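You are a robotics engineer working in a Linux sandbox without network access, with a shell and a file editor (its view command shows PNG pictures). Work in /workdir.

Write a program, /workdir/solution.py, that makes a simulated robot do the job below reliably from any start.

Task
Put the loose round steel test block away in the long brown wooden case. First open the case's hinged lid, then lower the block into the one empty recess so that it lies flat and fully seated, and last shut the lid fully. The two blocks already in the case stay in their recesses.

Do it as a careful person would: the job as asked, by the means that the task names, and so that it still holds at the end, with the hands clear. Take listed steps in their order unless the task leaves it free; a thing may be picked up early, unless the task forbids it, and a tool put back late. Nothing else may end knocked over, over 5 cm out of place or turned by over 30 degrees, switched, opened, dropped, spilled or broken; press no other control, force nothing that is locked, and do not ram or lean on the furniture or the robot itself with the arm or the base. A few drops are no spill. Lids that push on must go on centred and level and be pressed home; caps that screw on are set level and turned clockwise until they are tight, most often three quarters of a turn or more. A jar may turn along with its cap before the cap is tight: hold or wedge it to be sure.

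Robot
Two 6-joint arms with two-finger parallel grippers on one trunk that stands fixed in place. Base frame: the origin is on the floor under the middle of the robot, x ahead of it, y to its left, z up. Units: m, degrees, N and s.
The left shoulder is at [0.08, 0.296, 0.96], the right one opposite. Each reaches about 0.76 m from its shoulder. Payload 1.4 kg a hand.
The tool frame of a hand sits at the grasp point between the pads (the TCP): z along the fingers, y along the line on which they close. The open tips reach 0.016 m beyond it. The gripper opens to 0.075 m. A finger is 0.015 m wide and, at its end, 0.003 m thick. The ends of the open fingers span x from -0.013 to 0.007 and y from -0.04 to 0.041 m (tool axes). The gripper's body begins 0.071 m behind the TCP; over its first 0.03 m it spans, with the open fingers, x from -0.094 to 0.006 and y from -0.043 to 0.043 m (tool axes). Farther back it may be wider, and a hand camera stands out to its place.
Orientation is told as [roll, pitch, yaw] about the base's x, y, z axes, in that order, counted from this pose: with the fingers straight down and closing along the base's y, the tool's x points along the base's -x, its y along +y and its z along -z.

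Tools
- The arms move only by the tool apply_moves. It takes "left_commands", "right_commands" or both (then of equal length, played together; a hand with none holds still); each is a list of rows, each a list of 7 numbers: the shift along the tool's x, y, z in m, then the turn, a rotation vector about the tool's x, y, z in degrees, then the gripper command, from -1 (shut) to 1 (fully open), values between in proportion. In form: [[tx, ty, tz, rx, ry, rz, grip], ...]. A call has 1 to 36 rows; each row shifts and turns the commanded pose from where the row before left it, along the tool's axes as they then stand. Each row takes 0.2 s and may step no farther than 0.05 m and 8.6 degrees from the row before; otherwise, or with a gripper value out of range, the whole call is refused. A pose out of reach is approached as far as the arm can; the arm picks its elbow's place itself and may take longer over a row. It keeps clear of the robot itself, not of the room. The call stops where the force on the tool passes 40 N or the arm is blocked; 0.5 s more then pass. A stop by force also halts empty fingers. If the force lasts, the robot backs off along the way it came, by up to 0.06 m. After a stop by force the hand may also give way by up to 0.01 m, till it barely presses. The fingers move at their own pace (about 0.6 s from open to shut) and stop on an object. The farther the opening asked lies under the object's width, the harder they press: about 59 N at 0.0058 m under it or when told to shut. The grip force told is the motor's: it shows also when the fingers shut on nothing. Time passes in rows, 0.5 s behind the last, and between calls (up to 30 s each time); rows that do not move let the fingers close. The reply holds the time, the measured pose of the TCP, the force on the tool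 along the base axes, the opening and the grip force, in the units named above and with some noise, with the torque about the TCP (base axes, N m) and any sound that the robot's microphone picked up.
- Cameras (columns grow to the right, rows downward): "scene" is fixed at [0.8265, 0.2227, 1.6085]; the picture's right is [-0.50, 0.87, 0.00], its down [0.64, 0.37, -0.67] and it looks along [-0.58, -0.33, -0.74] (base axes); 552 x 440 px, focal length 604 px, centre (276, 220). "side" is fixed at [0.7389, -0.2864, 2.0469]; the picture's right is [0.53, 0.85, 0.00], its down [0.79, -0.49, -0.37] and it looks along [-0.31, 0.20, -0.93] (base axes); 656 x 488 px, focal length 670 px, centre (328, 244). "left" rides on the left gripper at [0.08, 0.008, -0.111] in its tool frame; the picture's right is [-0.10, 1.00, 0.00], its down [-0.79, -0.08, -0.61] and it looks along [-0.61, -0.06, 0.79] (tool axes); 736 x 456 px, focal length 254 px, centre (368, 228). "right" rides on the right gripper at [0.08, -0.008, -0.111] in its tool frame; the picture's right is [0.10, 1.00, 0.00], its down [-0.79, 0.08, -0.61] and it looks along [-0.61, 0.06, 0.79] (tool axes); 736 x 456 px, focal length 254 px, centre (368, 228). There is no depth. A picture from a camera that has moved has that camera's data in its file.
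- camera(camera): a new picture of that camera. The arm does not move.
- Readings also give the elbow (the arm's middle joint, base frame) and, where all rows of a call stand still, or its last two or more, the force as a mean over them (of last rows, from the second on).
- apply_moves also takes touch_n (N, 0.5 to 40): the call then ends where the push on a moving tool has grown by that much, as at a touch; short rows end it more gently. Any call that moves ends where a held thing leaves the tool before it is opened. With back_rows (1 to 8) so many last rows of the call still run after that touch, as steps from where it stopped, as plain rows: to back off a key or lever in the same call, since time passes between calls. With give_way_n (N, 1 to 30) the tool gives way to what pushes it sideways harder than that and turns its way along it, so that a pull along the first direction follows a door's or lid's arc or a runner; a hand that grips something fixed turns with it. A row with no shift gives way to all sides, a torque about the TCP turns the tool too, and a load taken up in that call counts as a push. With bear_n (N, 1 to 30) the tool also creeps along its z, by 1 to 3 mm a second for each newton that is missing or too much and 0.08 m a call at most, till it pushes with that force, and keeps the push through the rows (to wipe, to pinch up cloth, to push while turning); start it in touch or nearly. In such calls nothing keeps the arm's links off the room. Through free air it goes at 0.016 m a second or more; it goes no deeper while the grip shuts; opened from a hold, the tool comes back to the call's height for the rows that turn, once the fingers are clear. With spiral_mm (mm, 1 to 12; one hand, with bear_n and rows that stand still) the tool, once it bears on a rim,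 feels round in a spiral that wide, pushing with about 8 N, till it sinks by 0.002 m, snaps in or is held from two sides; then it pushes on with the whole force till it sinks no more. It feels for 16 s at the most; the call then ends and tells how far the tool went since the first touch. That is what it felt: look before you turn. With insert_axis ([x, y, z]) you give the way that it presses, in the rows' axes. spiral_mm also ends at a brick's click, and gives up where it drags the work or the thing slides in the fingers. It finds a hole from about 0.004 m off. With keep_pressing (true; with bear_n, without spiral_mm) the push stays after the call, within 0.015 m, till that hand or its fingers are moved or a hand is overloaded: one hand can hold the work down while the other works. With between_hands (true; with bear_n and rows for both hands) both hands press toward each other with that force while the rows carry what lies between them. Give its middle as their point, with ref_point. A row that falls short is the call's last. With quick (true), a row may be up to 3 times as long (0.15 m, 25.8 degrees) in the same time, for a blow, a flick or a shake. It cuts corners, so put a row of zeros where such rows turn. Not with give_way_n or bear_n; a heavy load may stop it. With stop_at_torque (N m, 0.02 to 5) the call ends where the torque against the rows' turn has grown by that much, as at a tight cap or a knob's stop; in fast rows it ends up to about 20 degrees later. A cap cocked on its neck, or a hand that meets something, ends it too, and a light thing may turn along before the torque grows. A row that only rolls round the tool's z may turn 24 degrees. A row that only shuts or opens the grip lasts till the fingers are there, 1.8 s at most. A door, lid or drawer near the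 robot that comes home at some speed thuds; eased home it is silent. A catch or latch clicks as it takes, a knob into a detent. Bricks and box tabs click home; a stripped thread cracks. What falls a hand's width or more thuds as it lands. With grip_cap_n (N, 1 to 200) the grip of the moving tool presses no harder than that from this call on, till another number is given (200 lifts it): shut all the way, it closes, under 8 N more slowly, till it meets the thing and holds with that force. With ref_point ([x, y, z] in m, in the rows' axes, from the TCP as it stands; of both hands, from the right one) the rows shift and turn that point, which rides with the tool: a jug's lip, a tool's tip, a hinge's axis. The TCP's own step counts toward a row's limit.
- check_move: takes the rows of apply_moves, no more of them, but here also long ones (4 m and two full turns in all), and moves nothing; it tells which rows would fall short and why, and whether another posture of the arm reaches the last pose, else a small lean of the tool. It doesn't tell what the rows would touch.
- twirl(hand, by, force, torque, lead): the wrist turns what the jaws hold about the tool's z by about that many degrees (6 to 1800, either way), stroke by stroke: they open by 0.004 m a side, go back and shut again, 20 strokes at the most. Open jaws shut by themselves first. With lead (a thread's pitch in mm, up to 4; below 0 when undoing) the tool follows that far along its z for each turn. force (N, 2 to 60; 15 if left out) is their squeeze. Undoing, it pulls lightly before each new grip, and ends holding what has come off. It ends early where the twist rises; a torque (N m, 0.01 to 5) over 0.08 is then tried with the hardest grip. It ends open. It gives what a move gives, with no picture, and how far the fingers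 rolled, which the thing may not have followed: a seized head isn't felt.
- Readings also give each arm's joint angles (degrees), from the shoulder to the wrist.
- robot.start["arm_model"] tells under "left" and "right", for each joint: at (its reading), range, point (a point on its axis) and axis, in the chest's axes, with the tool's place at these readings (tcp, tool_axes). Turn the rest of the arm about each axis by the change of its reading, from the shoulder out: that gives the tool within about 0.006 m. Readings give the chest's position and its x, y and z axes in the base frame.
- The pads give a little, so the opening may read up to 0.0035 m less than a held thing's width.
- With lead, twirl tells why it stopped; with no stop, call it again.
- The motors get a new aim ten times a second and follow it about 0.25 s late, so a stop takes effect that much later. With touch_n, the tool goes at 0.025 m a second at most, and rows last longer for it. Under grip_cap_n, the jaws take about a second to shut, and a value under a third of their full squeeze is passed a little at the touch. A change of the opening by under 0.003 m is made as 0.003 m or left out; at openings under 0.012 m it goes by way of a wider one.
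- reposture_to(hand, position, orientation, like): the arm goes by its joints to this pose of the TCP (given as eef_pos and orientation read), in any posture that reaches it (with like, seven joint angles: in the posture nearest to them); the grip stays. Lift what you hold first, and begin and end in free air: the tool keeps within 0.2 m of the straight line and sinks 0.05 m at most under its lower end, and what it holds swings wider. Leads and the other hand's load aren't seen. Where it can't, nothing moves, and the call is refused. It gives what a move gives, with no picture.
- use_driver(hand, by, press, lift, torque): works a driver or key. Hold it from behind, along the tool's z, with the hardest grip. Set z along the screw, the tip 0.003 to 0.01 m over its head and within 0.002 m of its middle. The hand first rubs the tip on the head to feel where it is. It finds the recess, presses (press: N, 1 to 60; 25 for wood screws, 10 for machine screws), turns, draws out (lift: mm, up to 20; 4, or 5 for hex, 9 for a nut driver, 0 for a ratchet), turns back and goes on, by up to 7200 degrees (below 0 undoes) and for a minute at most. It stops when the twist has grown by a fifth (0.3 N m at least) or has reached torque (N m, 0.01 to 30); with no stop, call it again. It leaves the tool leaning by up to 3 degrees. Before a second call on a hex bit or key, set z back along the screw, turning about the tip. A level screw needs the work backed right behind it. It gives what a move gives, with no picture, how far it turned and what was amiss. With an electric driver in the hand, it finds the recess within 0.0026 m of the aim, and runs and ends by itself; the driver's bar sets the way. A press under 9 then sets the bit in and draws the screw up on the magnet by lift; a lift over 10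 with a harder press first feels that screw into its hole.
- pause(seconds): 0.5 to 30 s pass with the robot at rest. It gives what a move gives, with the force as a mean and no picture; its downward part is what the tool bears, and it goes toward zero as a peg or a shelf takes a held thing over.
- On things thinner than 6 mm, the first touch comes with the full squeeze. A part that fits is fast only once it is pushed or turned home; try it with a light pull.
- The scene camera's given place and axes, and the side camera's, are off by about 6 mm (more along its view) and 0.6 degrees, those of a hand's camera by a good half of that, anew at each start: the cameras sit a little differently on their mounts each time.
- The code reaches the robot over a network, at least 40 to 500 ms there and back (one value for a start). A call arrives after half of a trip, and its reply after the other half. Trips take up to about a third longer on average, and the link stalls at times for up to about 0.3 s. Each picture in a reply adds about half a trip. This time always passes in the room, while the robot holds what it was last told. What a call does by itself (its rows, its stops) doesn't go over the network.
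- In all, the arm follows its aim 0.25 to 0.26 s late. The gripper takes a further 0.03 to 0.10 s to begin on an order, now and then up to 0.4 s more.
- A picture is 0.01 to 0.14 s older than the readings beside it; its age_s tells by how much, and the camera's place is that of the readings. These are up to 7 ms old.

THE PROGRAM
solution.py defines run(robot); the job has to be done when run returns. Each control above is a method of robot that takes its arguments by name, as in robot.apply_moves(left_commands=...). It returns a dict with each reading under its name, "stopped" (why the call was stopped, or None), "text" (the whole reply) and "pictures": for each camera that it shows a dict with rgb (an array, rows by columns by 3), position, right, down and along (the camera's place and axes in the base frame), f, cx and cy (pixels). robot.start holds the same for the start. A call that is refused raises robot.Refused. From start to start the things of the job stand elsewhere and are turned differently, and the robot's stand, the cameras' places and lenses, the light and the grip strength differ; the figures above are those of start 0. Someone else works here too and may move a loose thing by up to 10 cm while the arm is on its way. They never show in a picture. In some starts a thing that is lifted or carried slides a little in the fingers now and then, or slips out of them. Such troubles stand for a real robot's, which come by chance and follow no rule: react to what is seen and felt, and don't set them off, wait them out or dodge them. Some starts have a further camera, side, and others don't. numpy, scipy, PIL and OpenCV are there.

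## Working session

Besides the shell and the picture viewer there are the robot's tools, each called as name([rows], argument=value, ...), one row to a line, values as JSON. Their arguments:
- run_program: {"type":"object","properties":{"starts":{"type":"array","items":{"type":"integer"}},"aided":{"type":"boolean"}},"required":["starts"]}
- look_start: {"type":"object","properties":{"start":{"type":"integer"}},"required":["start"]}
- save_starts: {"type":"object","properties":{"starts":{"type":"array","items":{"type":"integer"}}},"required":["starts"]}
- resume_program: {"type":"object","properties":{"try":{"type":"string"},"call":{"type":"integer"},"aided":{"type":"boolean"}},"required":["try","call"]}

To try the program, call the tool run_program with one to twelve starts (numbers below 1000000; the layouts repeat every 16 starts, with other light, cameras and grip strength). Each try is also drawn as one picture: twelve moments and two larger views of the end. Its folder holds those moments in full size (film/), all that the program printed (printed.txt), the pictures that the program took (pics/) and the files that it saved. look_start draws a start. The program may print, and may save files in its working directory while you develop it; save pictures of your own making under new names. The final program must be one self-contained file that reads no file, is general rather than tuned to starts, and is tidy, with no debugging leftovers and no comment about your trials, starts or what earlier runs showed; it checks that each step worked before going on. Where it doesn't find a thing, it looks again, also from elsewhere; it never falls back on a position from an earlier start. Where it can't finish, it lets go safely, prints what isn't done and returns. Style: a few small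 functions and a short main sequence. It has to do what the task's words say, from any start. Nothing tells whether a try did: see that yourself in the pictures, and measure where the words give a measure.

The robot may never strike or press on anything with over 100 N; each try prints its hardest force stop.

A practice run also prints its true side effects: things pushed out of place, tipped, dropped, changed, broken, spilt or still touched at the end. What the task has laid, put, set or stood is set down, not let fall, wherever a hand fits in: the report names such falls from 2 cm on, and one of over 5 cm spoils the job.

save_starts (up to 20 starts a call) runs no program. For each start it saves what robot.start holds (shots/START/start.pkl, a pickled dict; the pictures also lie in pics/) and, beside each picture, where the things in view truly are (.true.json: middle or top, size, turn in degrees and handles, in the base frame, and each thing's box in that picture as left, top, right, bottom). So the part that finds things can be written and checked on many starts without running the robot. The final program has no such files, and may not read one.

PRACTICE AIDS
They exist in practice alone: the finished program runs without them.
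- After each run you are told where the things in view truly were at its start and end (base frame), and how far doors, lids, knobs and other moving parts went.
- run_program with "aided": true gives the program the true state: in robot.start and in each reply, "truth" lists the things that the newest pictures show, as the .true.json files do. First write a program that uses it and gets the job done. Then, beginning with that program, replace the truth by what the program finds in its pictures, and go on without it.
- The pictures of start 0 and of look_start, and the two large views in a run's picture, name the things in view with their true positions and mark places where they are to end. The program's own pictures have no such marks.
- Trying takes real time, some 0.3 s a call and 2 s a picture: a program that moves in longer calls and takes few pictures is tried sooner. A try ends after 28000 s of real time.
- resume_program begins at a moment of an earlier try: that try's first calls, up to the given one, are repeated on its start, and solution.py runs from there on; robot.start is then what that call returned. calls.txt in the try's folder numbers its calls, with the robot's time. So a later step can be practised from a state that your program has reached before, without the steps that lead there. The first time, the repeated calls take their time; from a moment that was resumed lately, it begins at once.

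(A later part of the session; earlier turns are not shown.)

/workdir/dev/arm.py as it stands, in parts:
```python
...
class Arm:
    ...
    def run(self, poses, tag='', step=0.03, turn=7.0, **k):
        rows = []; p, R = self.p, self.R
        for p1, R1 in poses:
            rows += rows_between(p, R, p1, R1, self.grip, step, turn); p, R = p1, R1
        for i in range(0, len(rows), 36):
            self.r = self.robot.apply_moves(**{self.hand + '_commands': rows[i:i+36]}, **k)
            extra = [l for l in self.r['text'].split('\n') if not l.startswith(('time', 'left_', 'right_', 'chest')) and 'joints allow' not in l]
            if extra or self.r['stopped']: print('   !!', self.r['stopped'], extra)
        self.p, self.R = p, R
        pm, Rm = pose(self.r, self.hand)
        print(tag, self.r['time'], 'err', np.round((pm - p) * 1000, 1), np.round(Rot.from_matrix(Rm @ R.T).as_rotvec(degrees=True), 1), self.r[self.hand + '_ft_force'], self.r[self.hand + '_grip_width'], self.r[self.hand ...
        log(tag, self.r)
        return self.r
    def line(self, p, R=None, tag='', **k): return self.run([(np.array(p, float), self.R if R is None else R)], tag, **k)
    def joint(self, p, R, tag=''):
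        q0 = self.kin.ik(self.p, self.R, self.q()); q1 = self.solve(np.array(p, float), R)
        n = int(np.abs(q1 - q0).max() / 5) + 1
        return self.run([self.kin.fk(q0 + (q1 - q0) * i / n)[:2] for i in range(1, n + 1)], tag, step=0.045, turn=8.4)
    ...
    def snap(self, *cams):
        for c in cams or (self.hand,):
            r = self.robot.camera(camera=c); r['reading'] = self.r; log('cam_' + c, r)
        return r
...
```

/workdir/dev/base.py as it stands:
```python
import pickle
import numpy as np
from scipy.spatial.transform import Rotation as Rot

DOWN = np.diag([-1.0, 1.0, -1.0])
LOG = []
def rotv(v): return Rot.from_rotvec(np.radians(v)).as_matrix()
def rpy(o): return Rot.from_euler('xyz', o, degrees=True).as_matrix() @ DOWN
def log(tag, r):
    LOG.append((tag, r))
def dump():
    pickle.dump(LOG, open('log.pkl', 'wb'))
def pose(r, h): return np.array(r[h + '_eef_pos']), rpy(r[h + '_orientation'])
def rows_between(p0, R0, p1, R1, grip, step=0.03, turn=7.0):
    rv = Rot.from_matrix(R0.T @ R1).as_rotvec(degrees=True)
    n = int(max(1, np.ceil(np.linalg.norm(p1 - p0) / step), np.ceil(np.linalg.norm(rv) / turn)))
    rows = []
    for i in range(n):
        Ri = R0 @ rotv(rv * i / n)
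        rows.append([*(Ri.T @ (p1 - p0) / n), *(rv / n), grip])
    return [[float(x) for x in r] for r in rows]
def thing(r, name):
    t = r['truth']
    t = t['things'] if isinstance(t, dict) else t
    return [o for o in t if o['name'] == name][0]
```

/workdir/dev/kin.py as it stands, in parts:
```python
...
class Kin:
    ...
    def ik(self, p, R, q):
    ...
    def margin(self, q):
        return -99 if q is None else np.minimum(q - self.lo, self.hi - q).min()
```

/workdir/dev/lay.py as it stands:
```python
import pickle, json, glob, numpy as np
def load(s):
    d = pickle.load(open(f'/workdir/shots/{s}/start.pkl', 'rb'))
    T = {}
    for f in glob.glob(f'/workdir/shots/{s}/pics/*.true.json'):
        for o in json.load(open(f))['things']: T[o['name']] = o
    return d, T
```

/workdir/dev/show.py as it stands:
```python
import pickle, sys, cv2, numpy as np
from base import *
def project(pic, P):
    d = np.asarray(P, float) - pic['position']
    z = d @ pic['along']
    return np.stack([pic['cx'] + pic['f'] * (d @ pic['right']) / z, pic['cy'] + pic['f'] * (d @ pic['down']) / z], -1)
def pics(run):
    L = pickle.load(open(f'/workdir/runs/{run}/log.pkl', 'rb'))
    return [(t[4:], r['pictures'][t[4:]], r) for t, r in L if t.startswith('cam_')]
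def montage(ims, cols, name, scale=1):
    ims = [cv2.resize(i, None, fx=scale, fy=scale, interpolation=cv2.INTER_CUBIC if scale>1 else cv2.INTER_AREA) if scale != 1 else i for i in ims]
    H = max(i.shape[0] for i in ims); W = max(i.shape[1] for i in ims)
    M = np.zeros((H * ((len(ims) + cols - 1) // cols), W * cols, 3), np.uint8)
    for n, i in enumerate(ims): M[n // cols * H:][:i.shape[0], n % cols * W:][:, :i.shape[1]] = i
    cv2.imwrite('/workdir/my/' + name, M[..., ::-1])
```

```bash
cd /workdir/dev && cat > reach2.py <<'EOF'
from kin import *
from base import *
from lay import load
def tool(th, al): return rotv([0,0,th]) @ rotv([0,-al,0]) @ DOWN
d,T=load(0); k=Kin(d,'right')
for z in (0.816,0.84,0.87,0.92):
  for el in (25,12):
    out=[]
    for al in (0,10,20,30,35,40,45,50,60,70,80):
        q=np.array([0,50,80,40,90,0.]); best=0
        for r in np.arange(0.4,0.8,0.005):
            q=k.ik(np.array([0.06+r,-0.3,z]),tool(0,al),q)
            if q is None or k.margin(q)<2 or q[2]<el: break
            best=r
        out.append('%d:%.3f'%(al,best))
    print(z,el,' '.join(out))
EOF
python3 reach2.py
cat > top.py <<'EOF'
from show import *
from lay import load
ims=[]
for s in (1,2,4,5,9,14):
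    d,T=load(s)
    if 'load lever' in T: o=np.array(T['load lever']['pivot']); ang=0
    else: o=np.array([0.7485,0.1,0]); ang=-45
    for cam in ('side',):
        p=d['pictures'][cam]
        X,Y=np.meshgrid(np.arange(-0.3,0.5,0.002),np.arange(0.3,-0.75,-0.002))
        W=np.stack([X,Y,0*X],-1)@rotv([0,0,ang]).T+[o[0],o[1],0.8]
        uv=project(p,W).astype(np.float32); im=cv2.remap(p['rgb'],uv[...,0],uv[...,1],cv2.INTER_LINEAR)
        for x in range(0,400,50): cv2.line(im,(x,0),(x,600),(255,255,0),1)
        for y in range(0,600,50): cv2.line(im,(0,y),(400,y),(255,255,0),1)
        ims.append(im)
montage(ims,3,'a.png',1)
EOF
python3 top.py
```

```text
0.816 25 0:0.480 10:0.520 20:0.565 30:0.605 35:0.625 40:0.650 45:0.665 50:0.685 60:0.715 70:0.740 80:0.000
0.816 12 0:0.480 10:0.520 20:0.565 30:0.610 35:0.630 40:0.650 45:0.670 50:0.690 60:0.720 70:0.745 80:0.000
0.84 25 0:0.475 10:0.515 20:0.560 30:0.600 35:0.625 40:0.645 45:0.665 50:0.685 60:0.715 70:0.740 80:0.000
0.84 12 0:0.475 10:0.515 20:0.560 30:0.605 35:0.625 40:0.645 45:0.665 50:0.685 60:0.720 70:0.745 80:0.000
0.87 25 0:0.465 10:0.505 20:0.550 30:0.595 35:0.615 40:0.635 45:0.660 50:0.680 60:0.715 70:0.740 80:0.760
0.87 12 0:0.465 10:0.510 20:0.550 30:0.595 35:0.620 40:0.640 45:0.660 50:0.680 60:0.715 70:0.745 80:0.765
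0.92 25 0:0.435 10:0.485 20:0.530 30:0.575 35:0.600 40:0.620 45:0.645 50:0.665 60:0.705 70:0.735 80:0.760
0.92 12 0:0.435 10:0.490 20:0.535 30:0.580 35:0.600 40:0.625 45:0.645 50:0.670 60:0.705 70:0.740 80:0.760
```

View /workdir/my/a.png

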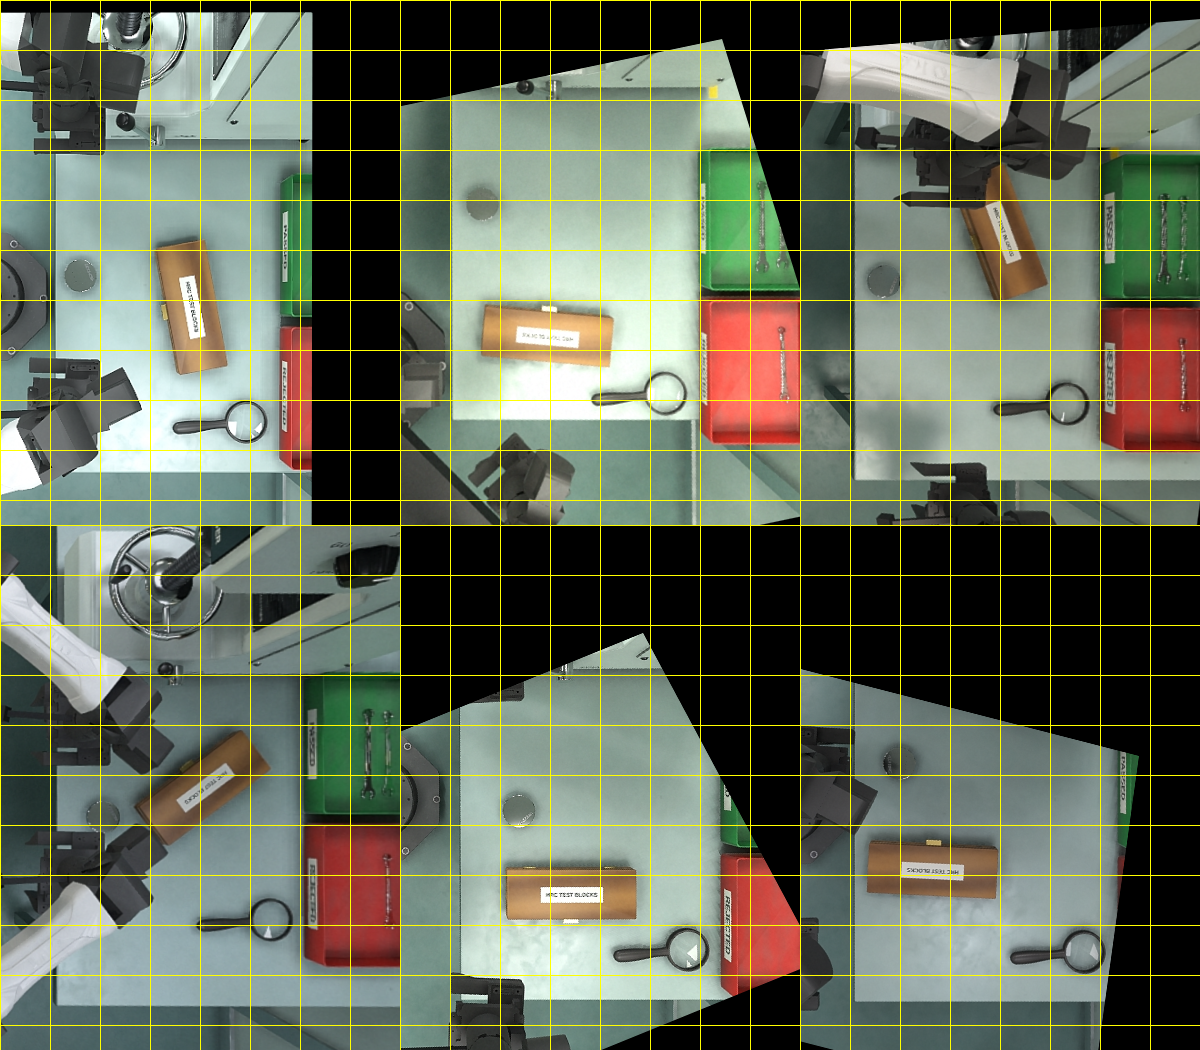

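```bash
cd /workdir/dev && cat > kin2.py <<'EOF'
import numpy as np
from scipy.spatial.transform import Rotation as Rot
UP = np.array([0.0, 0.0, 1.0])
USED = [0, 1, 3, 4, 5, 6]
def unit(v): return v / np.linalg.norm(v, axis=-1, keepdims=True)
def dot(a, b): return np.sum(a * b, axis=-1)
def wrap(a): return (a + 180) % 360 - 180
class Chain:
    def __init__(self, start, side):
        m = start['arm_model'][side]
        axes, origin = np.array(start['chest axes']).T, np.array(start['chest position'])
        self.at = np.array(m['at'])[USED]
        self.low, self.high = np.array(m['range'])[USED].T
        self.point = np.array(m['point'])[USED] @ axes.T + origin
        self.axis = unit(np.array(m['axis'])[USED] @ axes.T)
        self.tcp = axes @ m['tcp'] + origin
        self.R = Rot.from_matrix(axes @ np.array(m['tool_axes']).T).as_matrix()
        P, A = self.point, self.axis
        wrist = P[5] + A[5] * dot(P[4] - P[5], A[5])
        self.wrist = self.R.T @ (wrist - self.tcp)
        ahead = np.cross(A[1], UP)
        self.shoulder = dot(P[1] - P[0], ahead), P[1][2]
        self.upper, self.fore = np.linalg.norm(P[2] - P[1]), np.linalg.norm(P[3] - P[2])
        self.neck = dot(P[3] - wrist, np.array([A[4], np.cross(A[4], A[1])])) * np.sign(A[4] @ ahead)
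        self.sign = np.sign([A[0][2], 1, 1, 1, A[4] @ ahead, -A[5] @ self.R[:, 2]])
        self.zero = self.angles(self.tcp, self.R)[0]
    def angles(self, p, R):
        wrist = p + R @ self.wrist
        ahead = unit((wrist - self.point[0]) * [1, 1, 0])
        across, z = np.cross(UP, ahead), R[..., 2]
        a5 = unit(np.cross(z, across))
        knuckle = wrist + self.neck[0] * a5 + self.neck[1] * np.cross(a5, across)
        shoulder = self.point[0] * [1, 1, 0] + self.shoulder[0] * ahead + self.shoulder[1] * UP
        span = np.linalg.norm(knuckle - shoulder, axis=-1)
        dip = lambda v: np.arctan2(-v[..., 2], dot(v, ahead))
        cos = (span ** 2 + self.upper ** 2 - self.fore ** 2) / (2 * span * self.upper)
        q2 = dip(knuckle - shoulder) - np.arccos(np.clip(cos, -1, 1))
        elbow = shoulder + self.upper * (np.cos(q2)[..., None] * ahead - np.sin(q2)[..., None] * UP)
        q3 = dip(knuckle - elbow)
        raw = [np.arctan2(ahead[..., 1], ahead[..., 0]), q2, q3 - q2, dip(a5) - q3, np.arcsin(np.clip(dot(z, across), -1, 1)),
               np.arctan2(dot(np.cross(a5, R[..., 0]), z), -dot(a5, R[..., 0]))]
        return np.degrees(np.stack(raw, -1)), (elbow, knuckle, wrist, a5)
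    def joints(self, p, R):
        return self.at + self.sign * wrap(self.angles(p, R)[0] - self.zero)
    def pose(self, q):
        R, t = np.eye(3), np.zeros(3)
        for turn, c in zip(Rot.from_rotvec(self.axis * np.radians(q - self.at)[:, None]).as_matrix(), self.point):
            R, t = R @ turn, t + R @ (c - turn @ c)
        return R @ self.tcp + t, R @ self.R
EOF
python3 -c "
from kin2 import *
from lay import load
rng=np.random.default_rng(0)
for s in (0,4,7):
  d,T=load(s)
  for side in ('left','right'):
    c=Chain(d,side); E=[]
    for i in range(200):
        q=rng.uniform([-60,10,20,-60,30,-110],[60,80,130,80,150,110]); p,R=c.pose(q)
        if np.linalg.norm((p+R@c.wrist-c.point[0])[:2])>0.15: E.append(c.joints(p,R)-q)
    print(s,side,np.abs(E).max(0).round(2),np.median(np.abs(E),0).round(3),c.wrist.round(4),np.round(c.neck,4),np.round([c.upper,c.fore,*c.shoulder],4))
"
sed -i 's/^        log(tag, self.r)$/        self.r["cmd"] = (self.hand, p, R); log(tag, self.r)/' arm.py
cat > e6.py <<'EOF'
def run(robot):
    r = robot.start; log('start', r)
    c = thing(r, 'test block case')
    C = np.array([*c['centre'][:2], 0.8]); yaw = c['yaw']
    Rc = rotv([0, 0, yaw]); u, v = Rc[:, 0], Rc[:, 1]
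    a = Arm(robot, 'right'); rng = np.random.default_rng(int(abs(yaw)))
    try:
        tab = C - 0.055 * v + [0, 0, 0.022]
        for dth, al, P in [(0, 30, tab + [0, 0, 0.08] - 0.02 * v), (-15, 45, tab + [0, 0, 0.11]), (15, 60, tab + [0, 0, 0.13] + 0.04 * v), (0, 35, tab + [0, 0, 0.045])]:
            a.joint(P, tool(yaw + 90 + dth, al), 'big'); a.snap()
            for i in range(10):
                a.line(P + rng.normal(size=3) * [0.008, 0.008, 0.007], tag='small', step=rng.choice([0.004, 0.03]))
                if i % 4 == 1: a.snap()
            a.line(a.p, tag='still'); a.line(a.p, tag='still')
    finally:
        dump()
EOF
cat base.py kin.py arm.py e6.py | sed 's/^        print(tag, self.r/        0 and print(tag, self.r/' > ../solution.py
```

```text
0 left [0.   0.01 0.02 0.01 0.01 0.01] [0.002 0.001 0.002 0.001 0.002 0.002] [-4.400e-02  1.000e-04 -1.662e-01] [-0.     0.074] [0.264  0.2522 0.02   0.96  ]
0 right [0.   0.03 0.07 0.04 0.   0.01] [0.001 0.003 0.004 0.002 0.    0.001] [-0.0439  0.     -0.1664] [0.    0.074] [0.264  0.2523 0.02   0.96  ]
4 left [0.   0.02 0.05 0.03 0.01 0.01] [0.002 0.003 0.003 0.002 0.002 0.003] [-0.044   0.     -0.1663] [0.     0.0741] [0.264  0.2523 0.02   0.96  ]
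4 right [0.01 0.07 0.14 0.07 0.01 0.01] [0.002 0.007 0.007 0.004 0.002 0.004] [-0.044  -0.     -0.1664] [-0.0001  0.074 ] [0.2639 0.2522 0.02   0.96  ]
7 left [0.   0.02 0.03 0.02 0.01 0.02] [0.003 0.002 0.002 0.002 0.003 0.004] [-0.0439  0.     -0.1662] [0.0001 0.0741] [0.264  0.2522 0.02   0.9599]
7 right [0.01 0.08 0.16 0.08 0.01 0.02] [0.006 0.009 0.011 0.006 0.003 0.009] [-0.044   0.     -0.1663] [0.    0.074] [0.264  0.2523 0.02   0.9599]
```

run_program(starts=[1,8], aided=true)

```text
start 1: the program ran to its end; ended at 80 s after 68 calls; force stops 0; side effects: none; picture: runs/008_start1/film.png
truly, at the start (base frame, m): block case lid middle [0.569, -0.037, 0.828], turned to -0.0 degrees (shut 0.0, open 105.0); middle range test block middle [0.352, 0.025, 0.806], turned 111.0 degrees; block case top [0.569, -0.037, 0.807], turned -79.0 degrees; load lever middle [0.466, 0.261, 0.942], turned to -0.0 degrees (shut 0.0, open 60.0); handwheel middle [0.425, 0.4, 1.009], turned to -0.0 degrees (shut -1350.0, open 1560.0); anvil middle [0.428, 0.4, 1.129], slid to -0.0 (shut -0.03, open 0.035); test block case middle [0.569, -0.037, 0.808], turned -79.0 degrees; magnifying glass middle [0.63, -0.27, 0.809], turned 5.0 degrees
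truly, at the end (base frame, m): block case lid middle [0.569, -0.037, 0.828], turned to -0.0 degrees (shut 0.0, open 105.0); middle range test block middle [0.352, 0.025, 0.806], turned 111.0 degrees; block case top [0.569, -0.037, 0.807], turned -79.0 degrees; test block case middle [0.569, -0.037, 0.808], turned -79.0 degrees; load lever middle [0.466, 0.261, 0.942], turned to -0.0 degrees (shut 0.0, open 60.0); handwheel middle [0.425, 0.4, 1.009], turned to -0.0 degrees (shut -1350.0, open 1560.0); anvil middle [0.428, 0.4, 1.129], slid to -0.0 (shut -0.03, open 0.035); magnifying glass middle [0.63, -0.27, 0.809], turned 5.0 degrees; pass tray middle [0.85, 0.08, 0.83], turned -90.0 degrees; reject tray middle [0.85, -0.21, 0.83], turned -90.0 degrees; spanner middle [0.875, 0.062, 0.808], turned -90.0 degrees; spanner middle [0.915, 0.064, 0.807], turned -90.0 degrees; spanner middle [0.915, -0.209, 0.807], turned -88.0 degrees
truly, parts that move: block case lid turns from 0 (shut) to 105 (open) degrees: -0 at the start, -0 to -0 on the way, -0 at the end; load lever turns from 0 (shut) to 60 (open) degrees: -0 at the start, -0 to -0 on the way, -0 at the end; handwheel turns from -1350 (shut) to 1560 (open) degrees: -0 at the start, -0 to -0 on the way, -0 at the end; anvil slides from -30 (shut) to 35 (open) mm: -0 at the start, -0 to -0 on the way, -0 at the end

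start 8: the program ran to its end; ended at 69 s after 68 calls; force stops 0; side effects: none; picture: runs/008_start8/film.png
truly, at the start (base frame, m): block case lid middle [0.578, -0.047, 0.828], turned to -0.0 degrees (shut 0.0, open 105.0); middle range test block middle [0.392, 0.043, 0.806], turned 95.0 degrees; block case top [0.578, -0.047, 0.807], turned -42.0 degrees; load lever middle [0.466, 0.261, 0.942], turned to -0.0 degrees (shut 0.0, open 60.0); handwheel middle [0.425, 0.4, 1.009], turned to -0.0 degrees (shut -1350.0, open 1560.0); anvil middle [0.428, 0.4, 1.129], slid to -0.0 (shut -0.03, open 0.035); test block case middle [0.578, -0.047, 0.808], turned -42.0 degrees; load dial middle [0.45, 0.272, 1.41], turned to 60.0 degrees (shut -60.0, open 60.0)
truly, at the end (base frame, m): block case lid middle [0.578, -0.047, 0.828], turned to -0.0 degrees (shut 0.0, open 105.0); middle range test block middle [0.392, 0.043, 0.806], turned 95.0 degrees; block case top [0.578, -0.047, 0.807], turned -42.0 degrees; test block case middle [0.578, -0.047, 0.808], turned -42.0 degrees; load lever middle [0.466, 0.261, 0.942], turned to -0.0 degrees (shut 0.0, open 60.0); handwheel middle [0.425, 0.4, 1.009], turned to -0.0 degrees (shut -1350.0, open 1560.0); anvil middle [0.428, 0.4, 1.129], slid to -0.0 (shut -0.03, open 0.035); magnifying glass middle [0.67, -0.328, 0.809], turned 5.0 degrees; pass tray middle [0.89, 0.022, 0.83], turned -90.0 degrees; spanner middle [0.915, 0.004, 0.808], turned -90.0 degrees; reject tray middle [0.89, -0.268, 0.83], turned -90.0 degrees; load dial middle [0.45, 0.272, 1.41], turned to 60.0 degrees (shut -60.0, open 60.0)
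truly, parts that move: block case lid turns from 0 (shut) to 105 (open) degrees: -0 at the start, -0 to -0 on the way, -0 at the end; load lever turns from 0 (shut) to 60 (open) degrees: -0 at the start, -0 to -0 on the way, -0 at the end; handwheel turns from -1350 (shut) to 1560 (open) degrees: -0 at the start, -0 to -0 on the way, -0 at the end; anvil slides from -30 (shut) to 35 (open) mm: -0 at the start, -0 to -0 on the way, -0 at the end; load dial turns from -60 (shut) to 60 (open) degrees: 60 at the start, 60 to 60 on the way, 60 at the end
```

```bash
cd /workdir/dev && python3 -c "import matplotlib; print(matplotlib.__version__)"; cat > fric.py <<'EOF'
from kin2 import *
from base import *
np.set_printoptions(suppress=True, linewidth=200)
for run in ('008_start1','008_start8'):
    L=pickle.load(open(f'../runs/{run}/log.pkl','rb')); c=Chain(L[0][1],'right')
    qc0=qm0=None; rows=[]
    for t,r in L[1:]:
        if 'cmd' not in r: continue
        qc=c.joints(*r['cmd'][1:]); qm=c.joints(*pose(r,'right'))
        if qc0 is not None: rows.append((t,qc-qc0,qm-qm0,qc-qm))
        qc0,qm0=qc,qm
    if run.endswith('1'):
      for t,dc,dm,e in rows[:26]: print('%-5s'%t,'dcmd',' '.join('%5.1f'%x for x in dc),'| dmeas',' '.join('%5.1f'%x for x in dm),'| lag',' '.join('%5.2f'%x for x in e))
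    for j in range(6):
        up=[e[j] for t,dc,dm,e in rows if dm[j]>0.15]; dn=[e[j] for t,dc,dm,e in rows if dm[j]<-0.15]
        print(run,j,'up %.2f+-%.2f dn %.2f+-%.2f'%(np.mean(up),np.std(up),np.mean(dn),np.std(dn)),len(up),len(dn))
EOF
python3 fric.py
```

```text
small dcmd  -0.9   0.2  -0.9   0.6  -0.5  -0.8 | dmeas  -0.5   0.5  -0.9   0.0  -0.2  -0.8 | lag -0.22  0.45 -0.33  0.14 -0.20 -0.49
small dcmd   0.3   2.5  -0.5  -1.9   0.1   0.3 | dmeas   0.1   2.5  -0.6  -1.2   0.1   0.1 | lag -0.08  0.49 -0.27 -0.59 -0.14 -0.31
small dcmd  -0.1  -2.5   0.2   2.4  -0.1  -0.1 | dmeas  -0.1  -0.7  -0.1   1.6  -0.0  -0.0 | lag -0.14 -1.31  0.05  0.13 -0.20 -0.40
small dcmd   1.6  -0.1   1.2  -0.8   0.8   1.5 | dmeas   1.5  -0.5   0.7  -0.2   0.4   0.9 | lag  0.03 -0.97  0.53 -0.47  0.16  0.13
small dcmd  -1.1   2.1  -0.5  -1.8  -0.5  -0.9 | dmeas  -0.7   0.3   0.1  -2.0  -0.2  -0.5 | lag -0.28  0.84 -0.03 -0.31 -0.10 -0.32
small dcmd   0.2  -3.2   1.4   1.9   0.1   0.2 | dmeas   0.1  -1.0   0.8   1.4   0.1   0.1 | lag -0.12 -1.40  0.56  0.18 -0.06 -0.22
small dcmd   1.9   2.3  -0.1  -1.9   0.9   1.7 | dmeas   1.6   0.2   0.0  -1.4   0.5   1.3 | lag  0.17  0.74  0.45 -0.32  0.32  0.14
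small dcmd  -0.4   0.5  -4.0   3.4  -0.2  -0.4 | dmeas  -0.2   0.8  -3.4   3.0  -0.1  -0.1 | lag -0.03  0.41 -0.18  0.16  0.17 -0.13
small dcmd  -1.0  -2.1   3.5  -1.5  -0.5  -0.9 | dmeas  -0.8  -0.5   2.7  -0.9  -0.1  -0.5 | lag -0.22 -1.18  0.60 -0.44 -0.15 -0.46
small dcmd   0.1   1.7  -3.2   1.6   0.0   0.1 | dmeas  -0.0   0.1  -2.0   0.8   0.0  -0.0 | lag -0.15  0.45 -0.66  0.27 -0.15 -0.38
still dcmd   0.0   0.0   0.0   0.0   0.0   0.0 | dmeas  -0.0  -0.0   0.0  -0.0  -0.1  -0.0 | lag -0.12  0.48 -0.67  0.28 -0.04 -0.35
still dcmd   0.0   0.0   0.0   0.0   0.0   0.0 | dmeas  -0.0   0.0  -0.1   0.0  -0.0  -0.0 | lag -0.12  0.46 -0.62  0.25 -0.04 -0.34
big   dcmd   2.9  -5.9   8.9 -12.5  16.1  11.3 | dmeas   2.6  -4.7   7.9 -12.0  15.6  10.8 | lag  0.18 -0.78  0.33 -0.28  0.46  0.16
small dcmd  -0.4  -0.9   0.1   0.6  -0.3  -0.4 | dmeas  -0.2  -0.7   0.2   0.1   0.0  -0.1 | lag -0.06 -1.00  0.25  0.20  0.16 -0.14
small dcmd  -1.6  -0.1   0.1  -0.6  -1.0  -1.4 | dmeas  -1.5  -0.0  -0.0  -0.1  -0.6  -1.2 | lag -0.18 -1.08  0.37 -0.30 -0.21 -0.34
small dcmd   1.3   1.3  -1.0   0.3   0.8   1.2 | dmeas   1.0   0.1  -0.4   0.1   0.1   0.5 | lag  0.20  0.03 -0.22 -0.14  0.50  0.36
small dcmd   3.2  -1.2  -0.3   2.7   1.9   2.8 | dmeas   3.3  -0.2  -0.1   2.3   1.9   2.9 | lag  0.13 -0.98 -0.34  0.27  0.57  0.33
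small dcmd  -3.0   3.1  -1.7  -2.6  -1.8  -2.6 | dmeas  -2.7   1.6  -1.5  -1.9  -1.1  -2.0 | lag -0.16  0.55 -0.48 -0.43 -0.17 -0.28
small dcmd   1.6  -2.9   1.1   2.4   1.0   1.5 | dmeas   1.2  -1.1   0.2   1.7   0.4   0.9 | lag  0.26 -1.22  0.49  0.25  0.45  0.25
small dcmd   0.2   2.6  -0.5  -2.1   0.1   0.2 | dmeas   0.2   0.8  -0.0  -1.3   0.0   0.0 | lag  0.26  0.58  0.05 -0.52  0.55  0.37
small dcmd  -1.4  -2.5   3.2  -1.3  -0.9  -1.3 | dmeas  -0.9  -0.6   2.8  -1.3  -0.3  -0.7 | lag -0.26 -1.29  0.43 -0.55  0.01 -0.23
small dcmd   1.8   1.5  -2.4   1.6   1.1   1.6 | dmeas   1.3   0.2  -1.6   0.7   0.5   1.0 | lag  0.25  0.07 -0.31  0.35  0.55  0.37
small dcmd  -2.5  -3.0   3.3  -1.3  -1.5  -2.2 | dmeas  -2.0  -1.7   2.3  -0.6  -0.8  -1.5 | lag -0.25 -1.16  0.73 -0.42 -0.14 -0.26
still dcmd   0.0   0.0   0.0   0.0   0.0   0.0 | dmeas  -0.0   0.0  -0.0   0.0   0.0   0.1 | lag -0.22 -1.17  0.73 -0.44 -0.18 -0.33
still dcmd   0.0   0.0   0.0   0.0   0.0   0.0 | dmeas   0.0   0.0   0.0   0.0   0.0   0.0 | lag -0.22 -1.17  0.73 -0.44 -0.18 -0.33
big   dcmd  -6.0  -3.3  12.7 -31.3 -24.0 -28.0 | dmeas  -6.1  -3.2  12.7 -31.0 -24.1 -27.9 | lag -0.17 -1.21  0.76 -0.75 -0.12 -0.49
008_start1 0 up 0.18+-0.07 dn -0.18+-0.07 19 16
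008_start1 1 up 0.59+-0.19 dn -1.11+-0.20 18 20
008_start1 2 up 0.60+-0.21 dn -0.37+-0.18 17 19
008_start1 3 up 0.30+-0.19 dn -0.52+-0.24 17 21
008_start1 4 up 0.36+-0.15 dn -0.18+-0.10 15 12
008_start1 5 up 0.30+-0.09 dn -0.31+-0.11 15 12
008_start8 0 up 0.13+-0.08 dn -0.22+-0.06 18 18
008_start8 1 up 0.71+-0.18 dn -1.09+-0.15 15 12
008_start8 2 up 0.55+-0.18 dn -0.35+-0.18 22 20
008_start8 3 up 0.23+-0.23 dn -0.61+-0.19 16 23
008_start8 4 up 0.26+-0.16 dn -0.42+-0.19 11 9
008_start8 5 up 0.21+-0.14 dn -0.27+-0.12 14 15Traceback (most recent call last):
  File "<string>", line 1, in <module>
    import matplotlib; print(matplotlib.__version__)
    ^^^^^^^^^^^^^^^^^
ModuleNotFoundError: No module named 'matplotlib'
```

```bash
cd /workdir/dev && cat > tips.py <<'EOF'
from show import *
from lay import load
np.set_printoptions(suppress=True, linewidth=200, precision=2)
def tip_px(rgb, guess, inward):
    k, r = 4, 22
    x0, y0 = int(guess[0]) - r, int(guess[1]) - r
    g = cv2.resize(rgb[y0:y0 + 2 * r + 14, x0:x0 + 2 * r].astype(np.float32).mean(2), None, fx=k, fy=k, interpolation=cv2.INTER_CUBIC)
    dark, light = np.percentile(g[-8 * k:], 15), np.percentile(g[:(r-8) * k], 10)
    m = np.uint8(g < (dark + light) / 2)
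    n, lab, st, _ = cv2.connectedComponentsWithStats(m)
    if n < 2: return None
    ys, xs = np.nonzero(lab == 1 + st[1:, 4].argmax())
    top = ys.min(); sel = (ys >= top + 2 * k) & (ys < top + 5 * k)
    return np.array([x0 + (xs[sel].mean() + .5) / k, y0 + top / k]), light / dark
if __name__ == '__main__':
  for side in ('right', 'left'):
    out = []; ims = []
    for s in range(16):
        d, T = load(s); p = d['pictures'][side]; P, R = pose(d, side)
        w = d[side + '_grip_width']
        G = project(p, [P + R @ [0.006, sg * (w / 2 + 0.0015), 0.016] for sg in (-1, 1)])
        a, b = [tip_px(p['rgb'], g, 0) for g in G]
        if s < 16 and side=='right': print(s, R.T @ (p['position'] - P) * 1000, w, a[0] - G[0], b[0] - G[1], round(a[1], 1), round(b[1], 1))
        if min(a[1], b[1]) > 1.6: out.append(np.r_[a[0] - G[0], b[0] - G[1]])
    print(side, len(out), G.ravel(), np.mean(out, 0), np.std(out, 0))
EOF
python3 tips.py
```

```text
0 [  80.41   -7.63 -110.84] 0.075 [-0.07  3.01] [-1.05  2.24] 2.2 2.3
1 [  79.84   -8.15 -110.91] 0.0749 [-4.88  2.59] [-2.21  3.11] 3.3 3.2
2 [  80.12   -8.1  -110.89] 0.075 [-5.99  0.85] [ -4.44 -12.5 ] 1.4 2.6
3 [  80.31   -7.88 -110.84] 0.0751 [-5.01  2.26] [-9.08  2.2 ] 3.8 2.8
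4 [  80.41   -7.82 -110.97] 0.0752 [0.09 1.01] [3.75 1.19] 2.6 3.7
5 [  80.43   -7.56 -110.92] 0.0749 [-5.87 -0.6 ] [ 3.45 11.22] 1.1 1.1
6 [  80.02   -8.09 -110.77] 0.075 [-0.23  1.89] [2.59 2.45] 5.7 2.8
7 [  80.48   -7.91 -110.67] 0.0749 [-4.05  1.32] [-0.2   2.28] 2.3 1.6
8 [  80.24   -7.82 -110.78] 0.075 [-8.43 -4.18] [ 1.96 -2.43] 3.4 3.9
9 [  80.29   -7.57 -110.71] 0.075 [-1.96  0.97] [1.13 0.57] 2.2 1.7
10 [  80.81   -7.58 -111.06] 0.075 [3.87 5.96] [2.62 4.75] 4.4 3.9
11 [  80.47   -7.39 -110.74] 0.0749 [2.72 2.16] [5.18 1.69] 2.3 3.5
12 [  80.32   -8.24 -110.41] 0.075 [-2.13 -7.63] [-1.47 -7.89] 3.9 2.2
13 [  80.23   -7.7  -110.66] 0.075 [ 3.72 -1.37] [-1.17 -7.46] 4.1 2.7
14 [  80.33   -7.56 -110.72] 0.075 [0.82 5.51] [ 1.05 16.52] 1.1 1.2
15 [  80.44   -8.19 -110.93] 0.075 [-7.21 -2.66] [-3.43 -3.25] 2.0 3.5
right 13 [301.31 190.41 435.86 202.  ] [-1.81  0.41 -0.11 -0.04] [3.83 3.4  3.54 3.85]
left 13 [300.34 201.46 434.9  190.12] [-2.83  0.53  0.11  1.75] [6.02 3.73 2.96 2.19]
```

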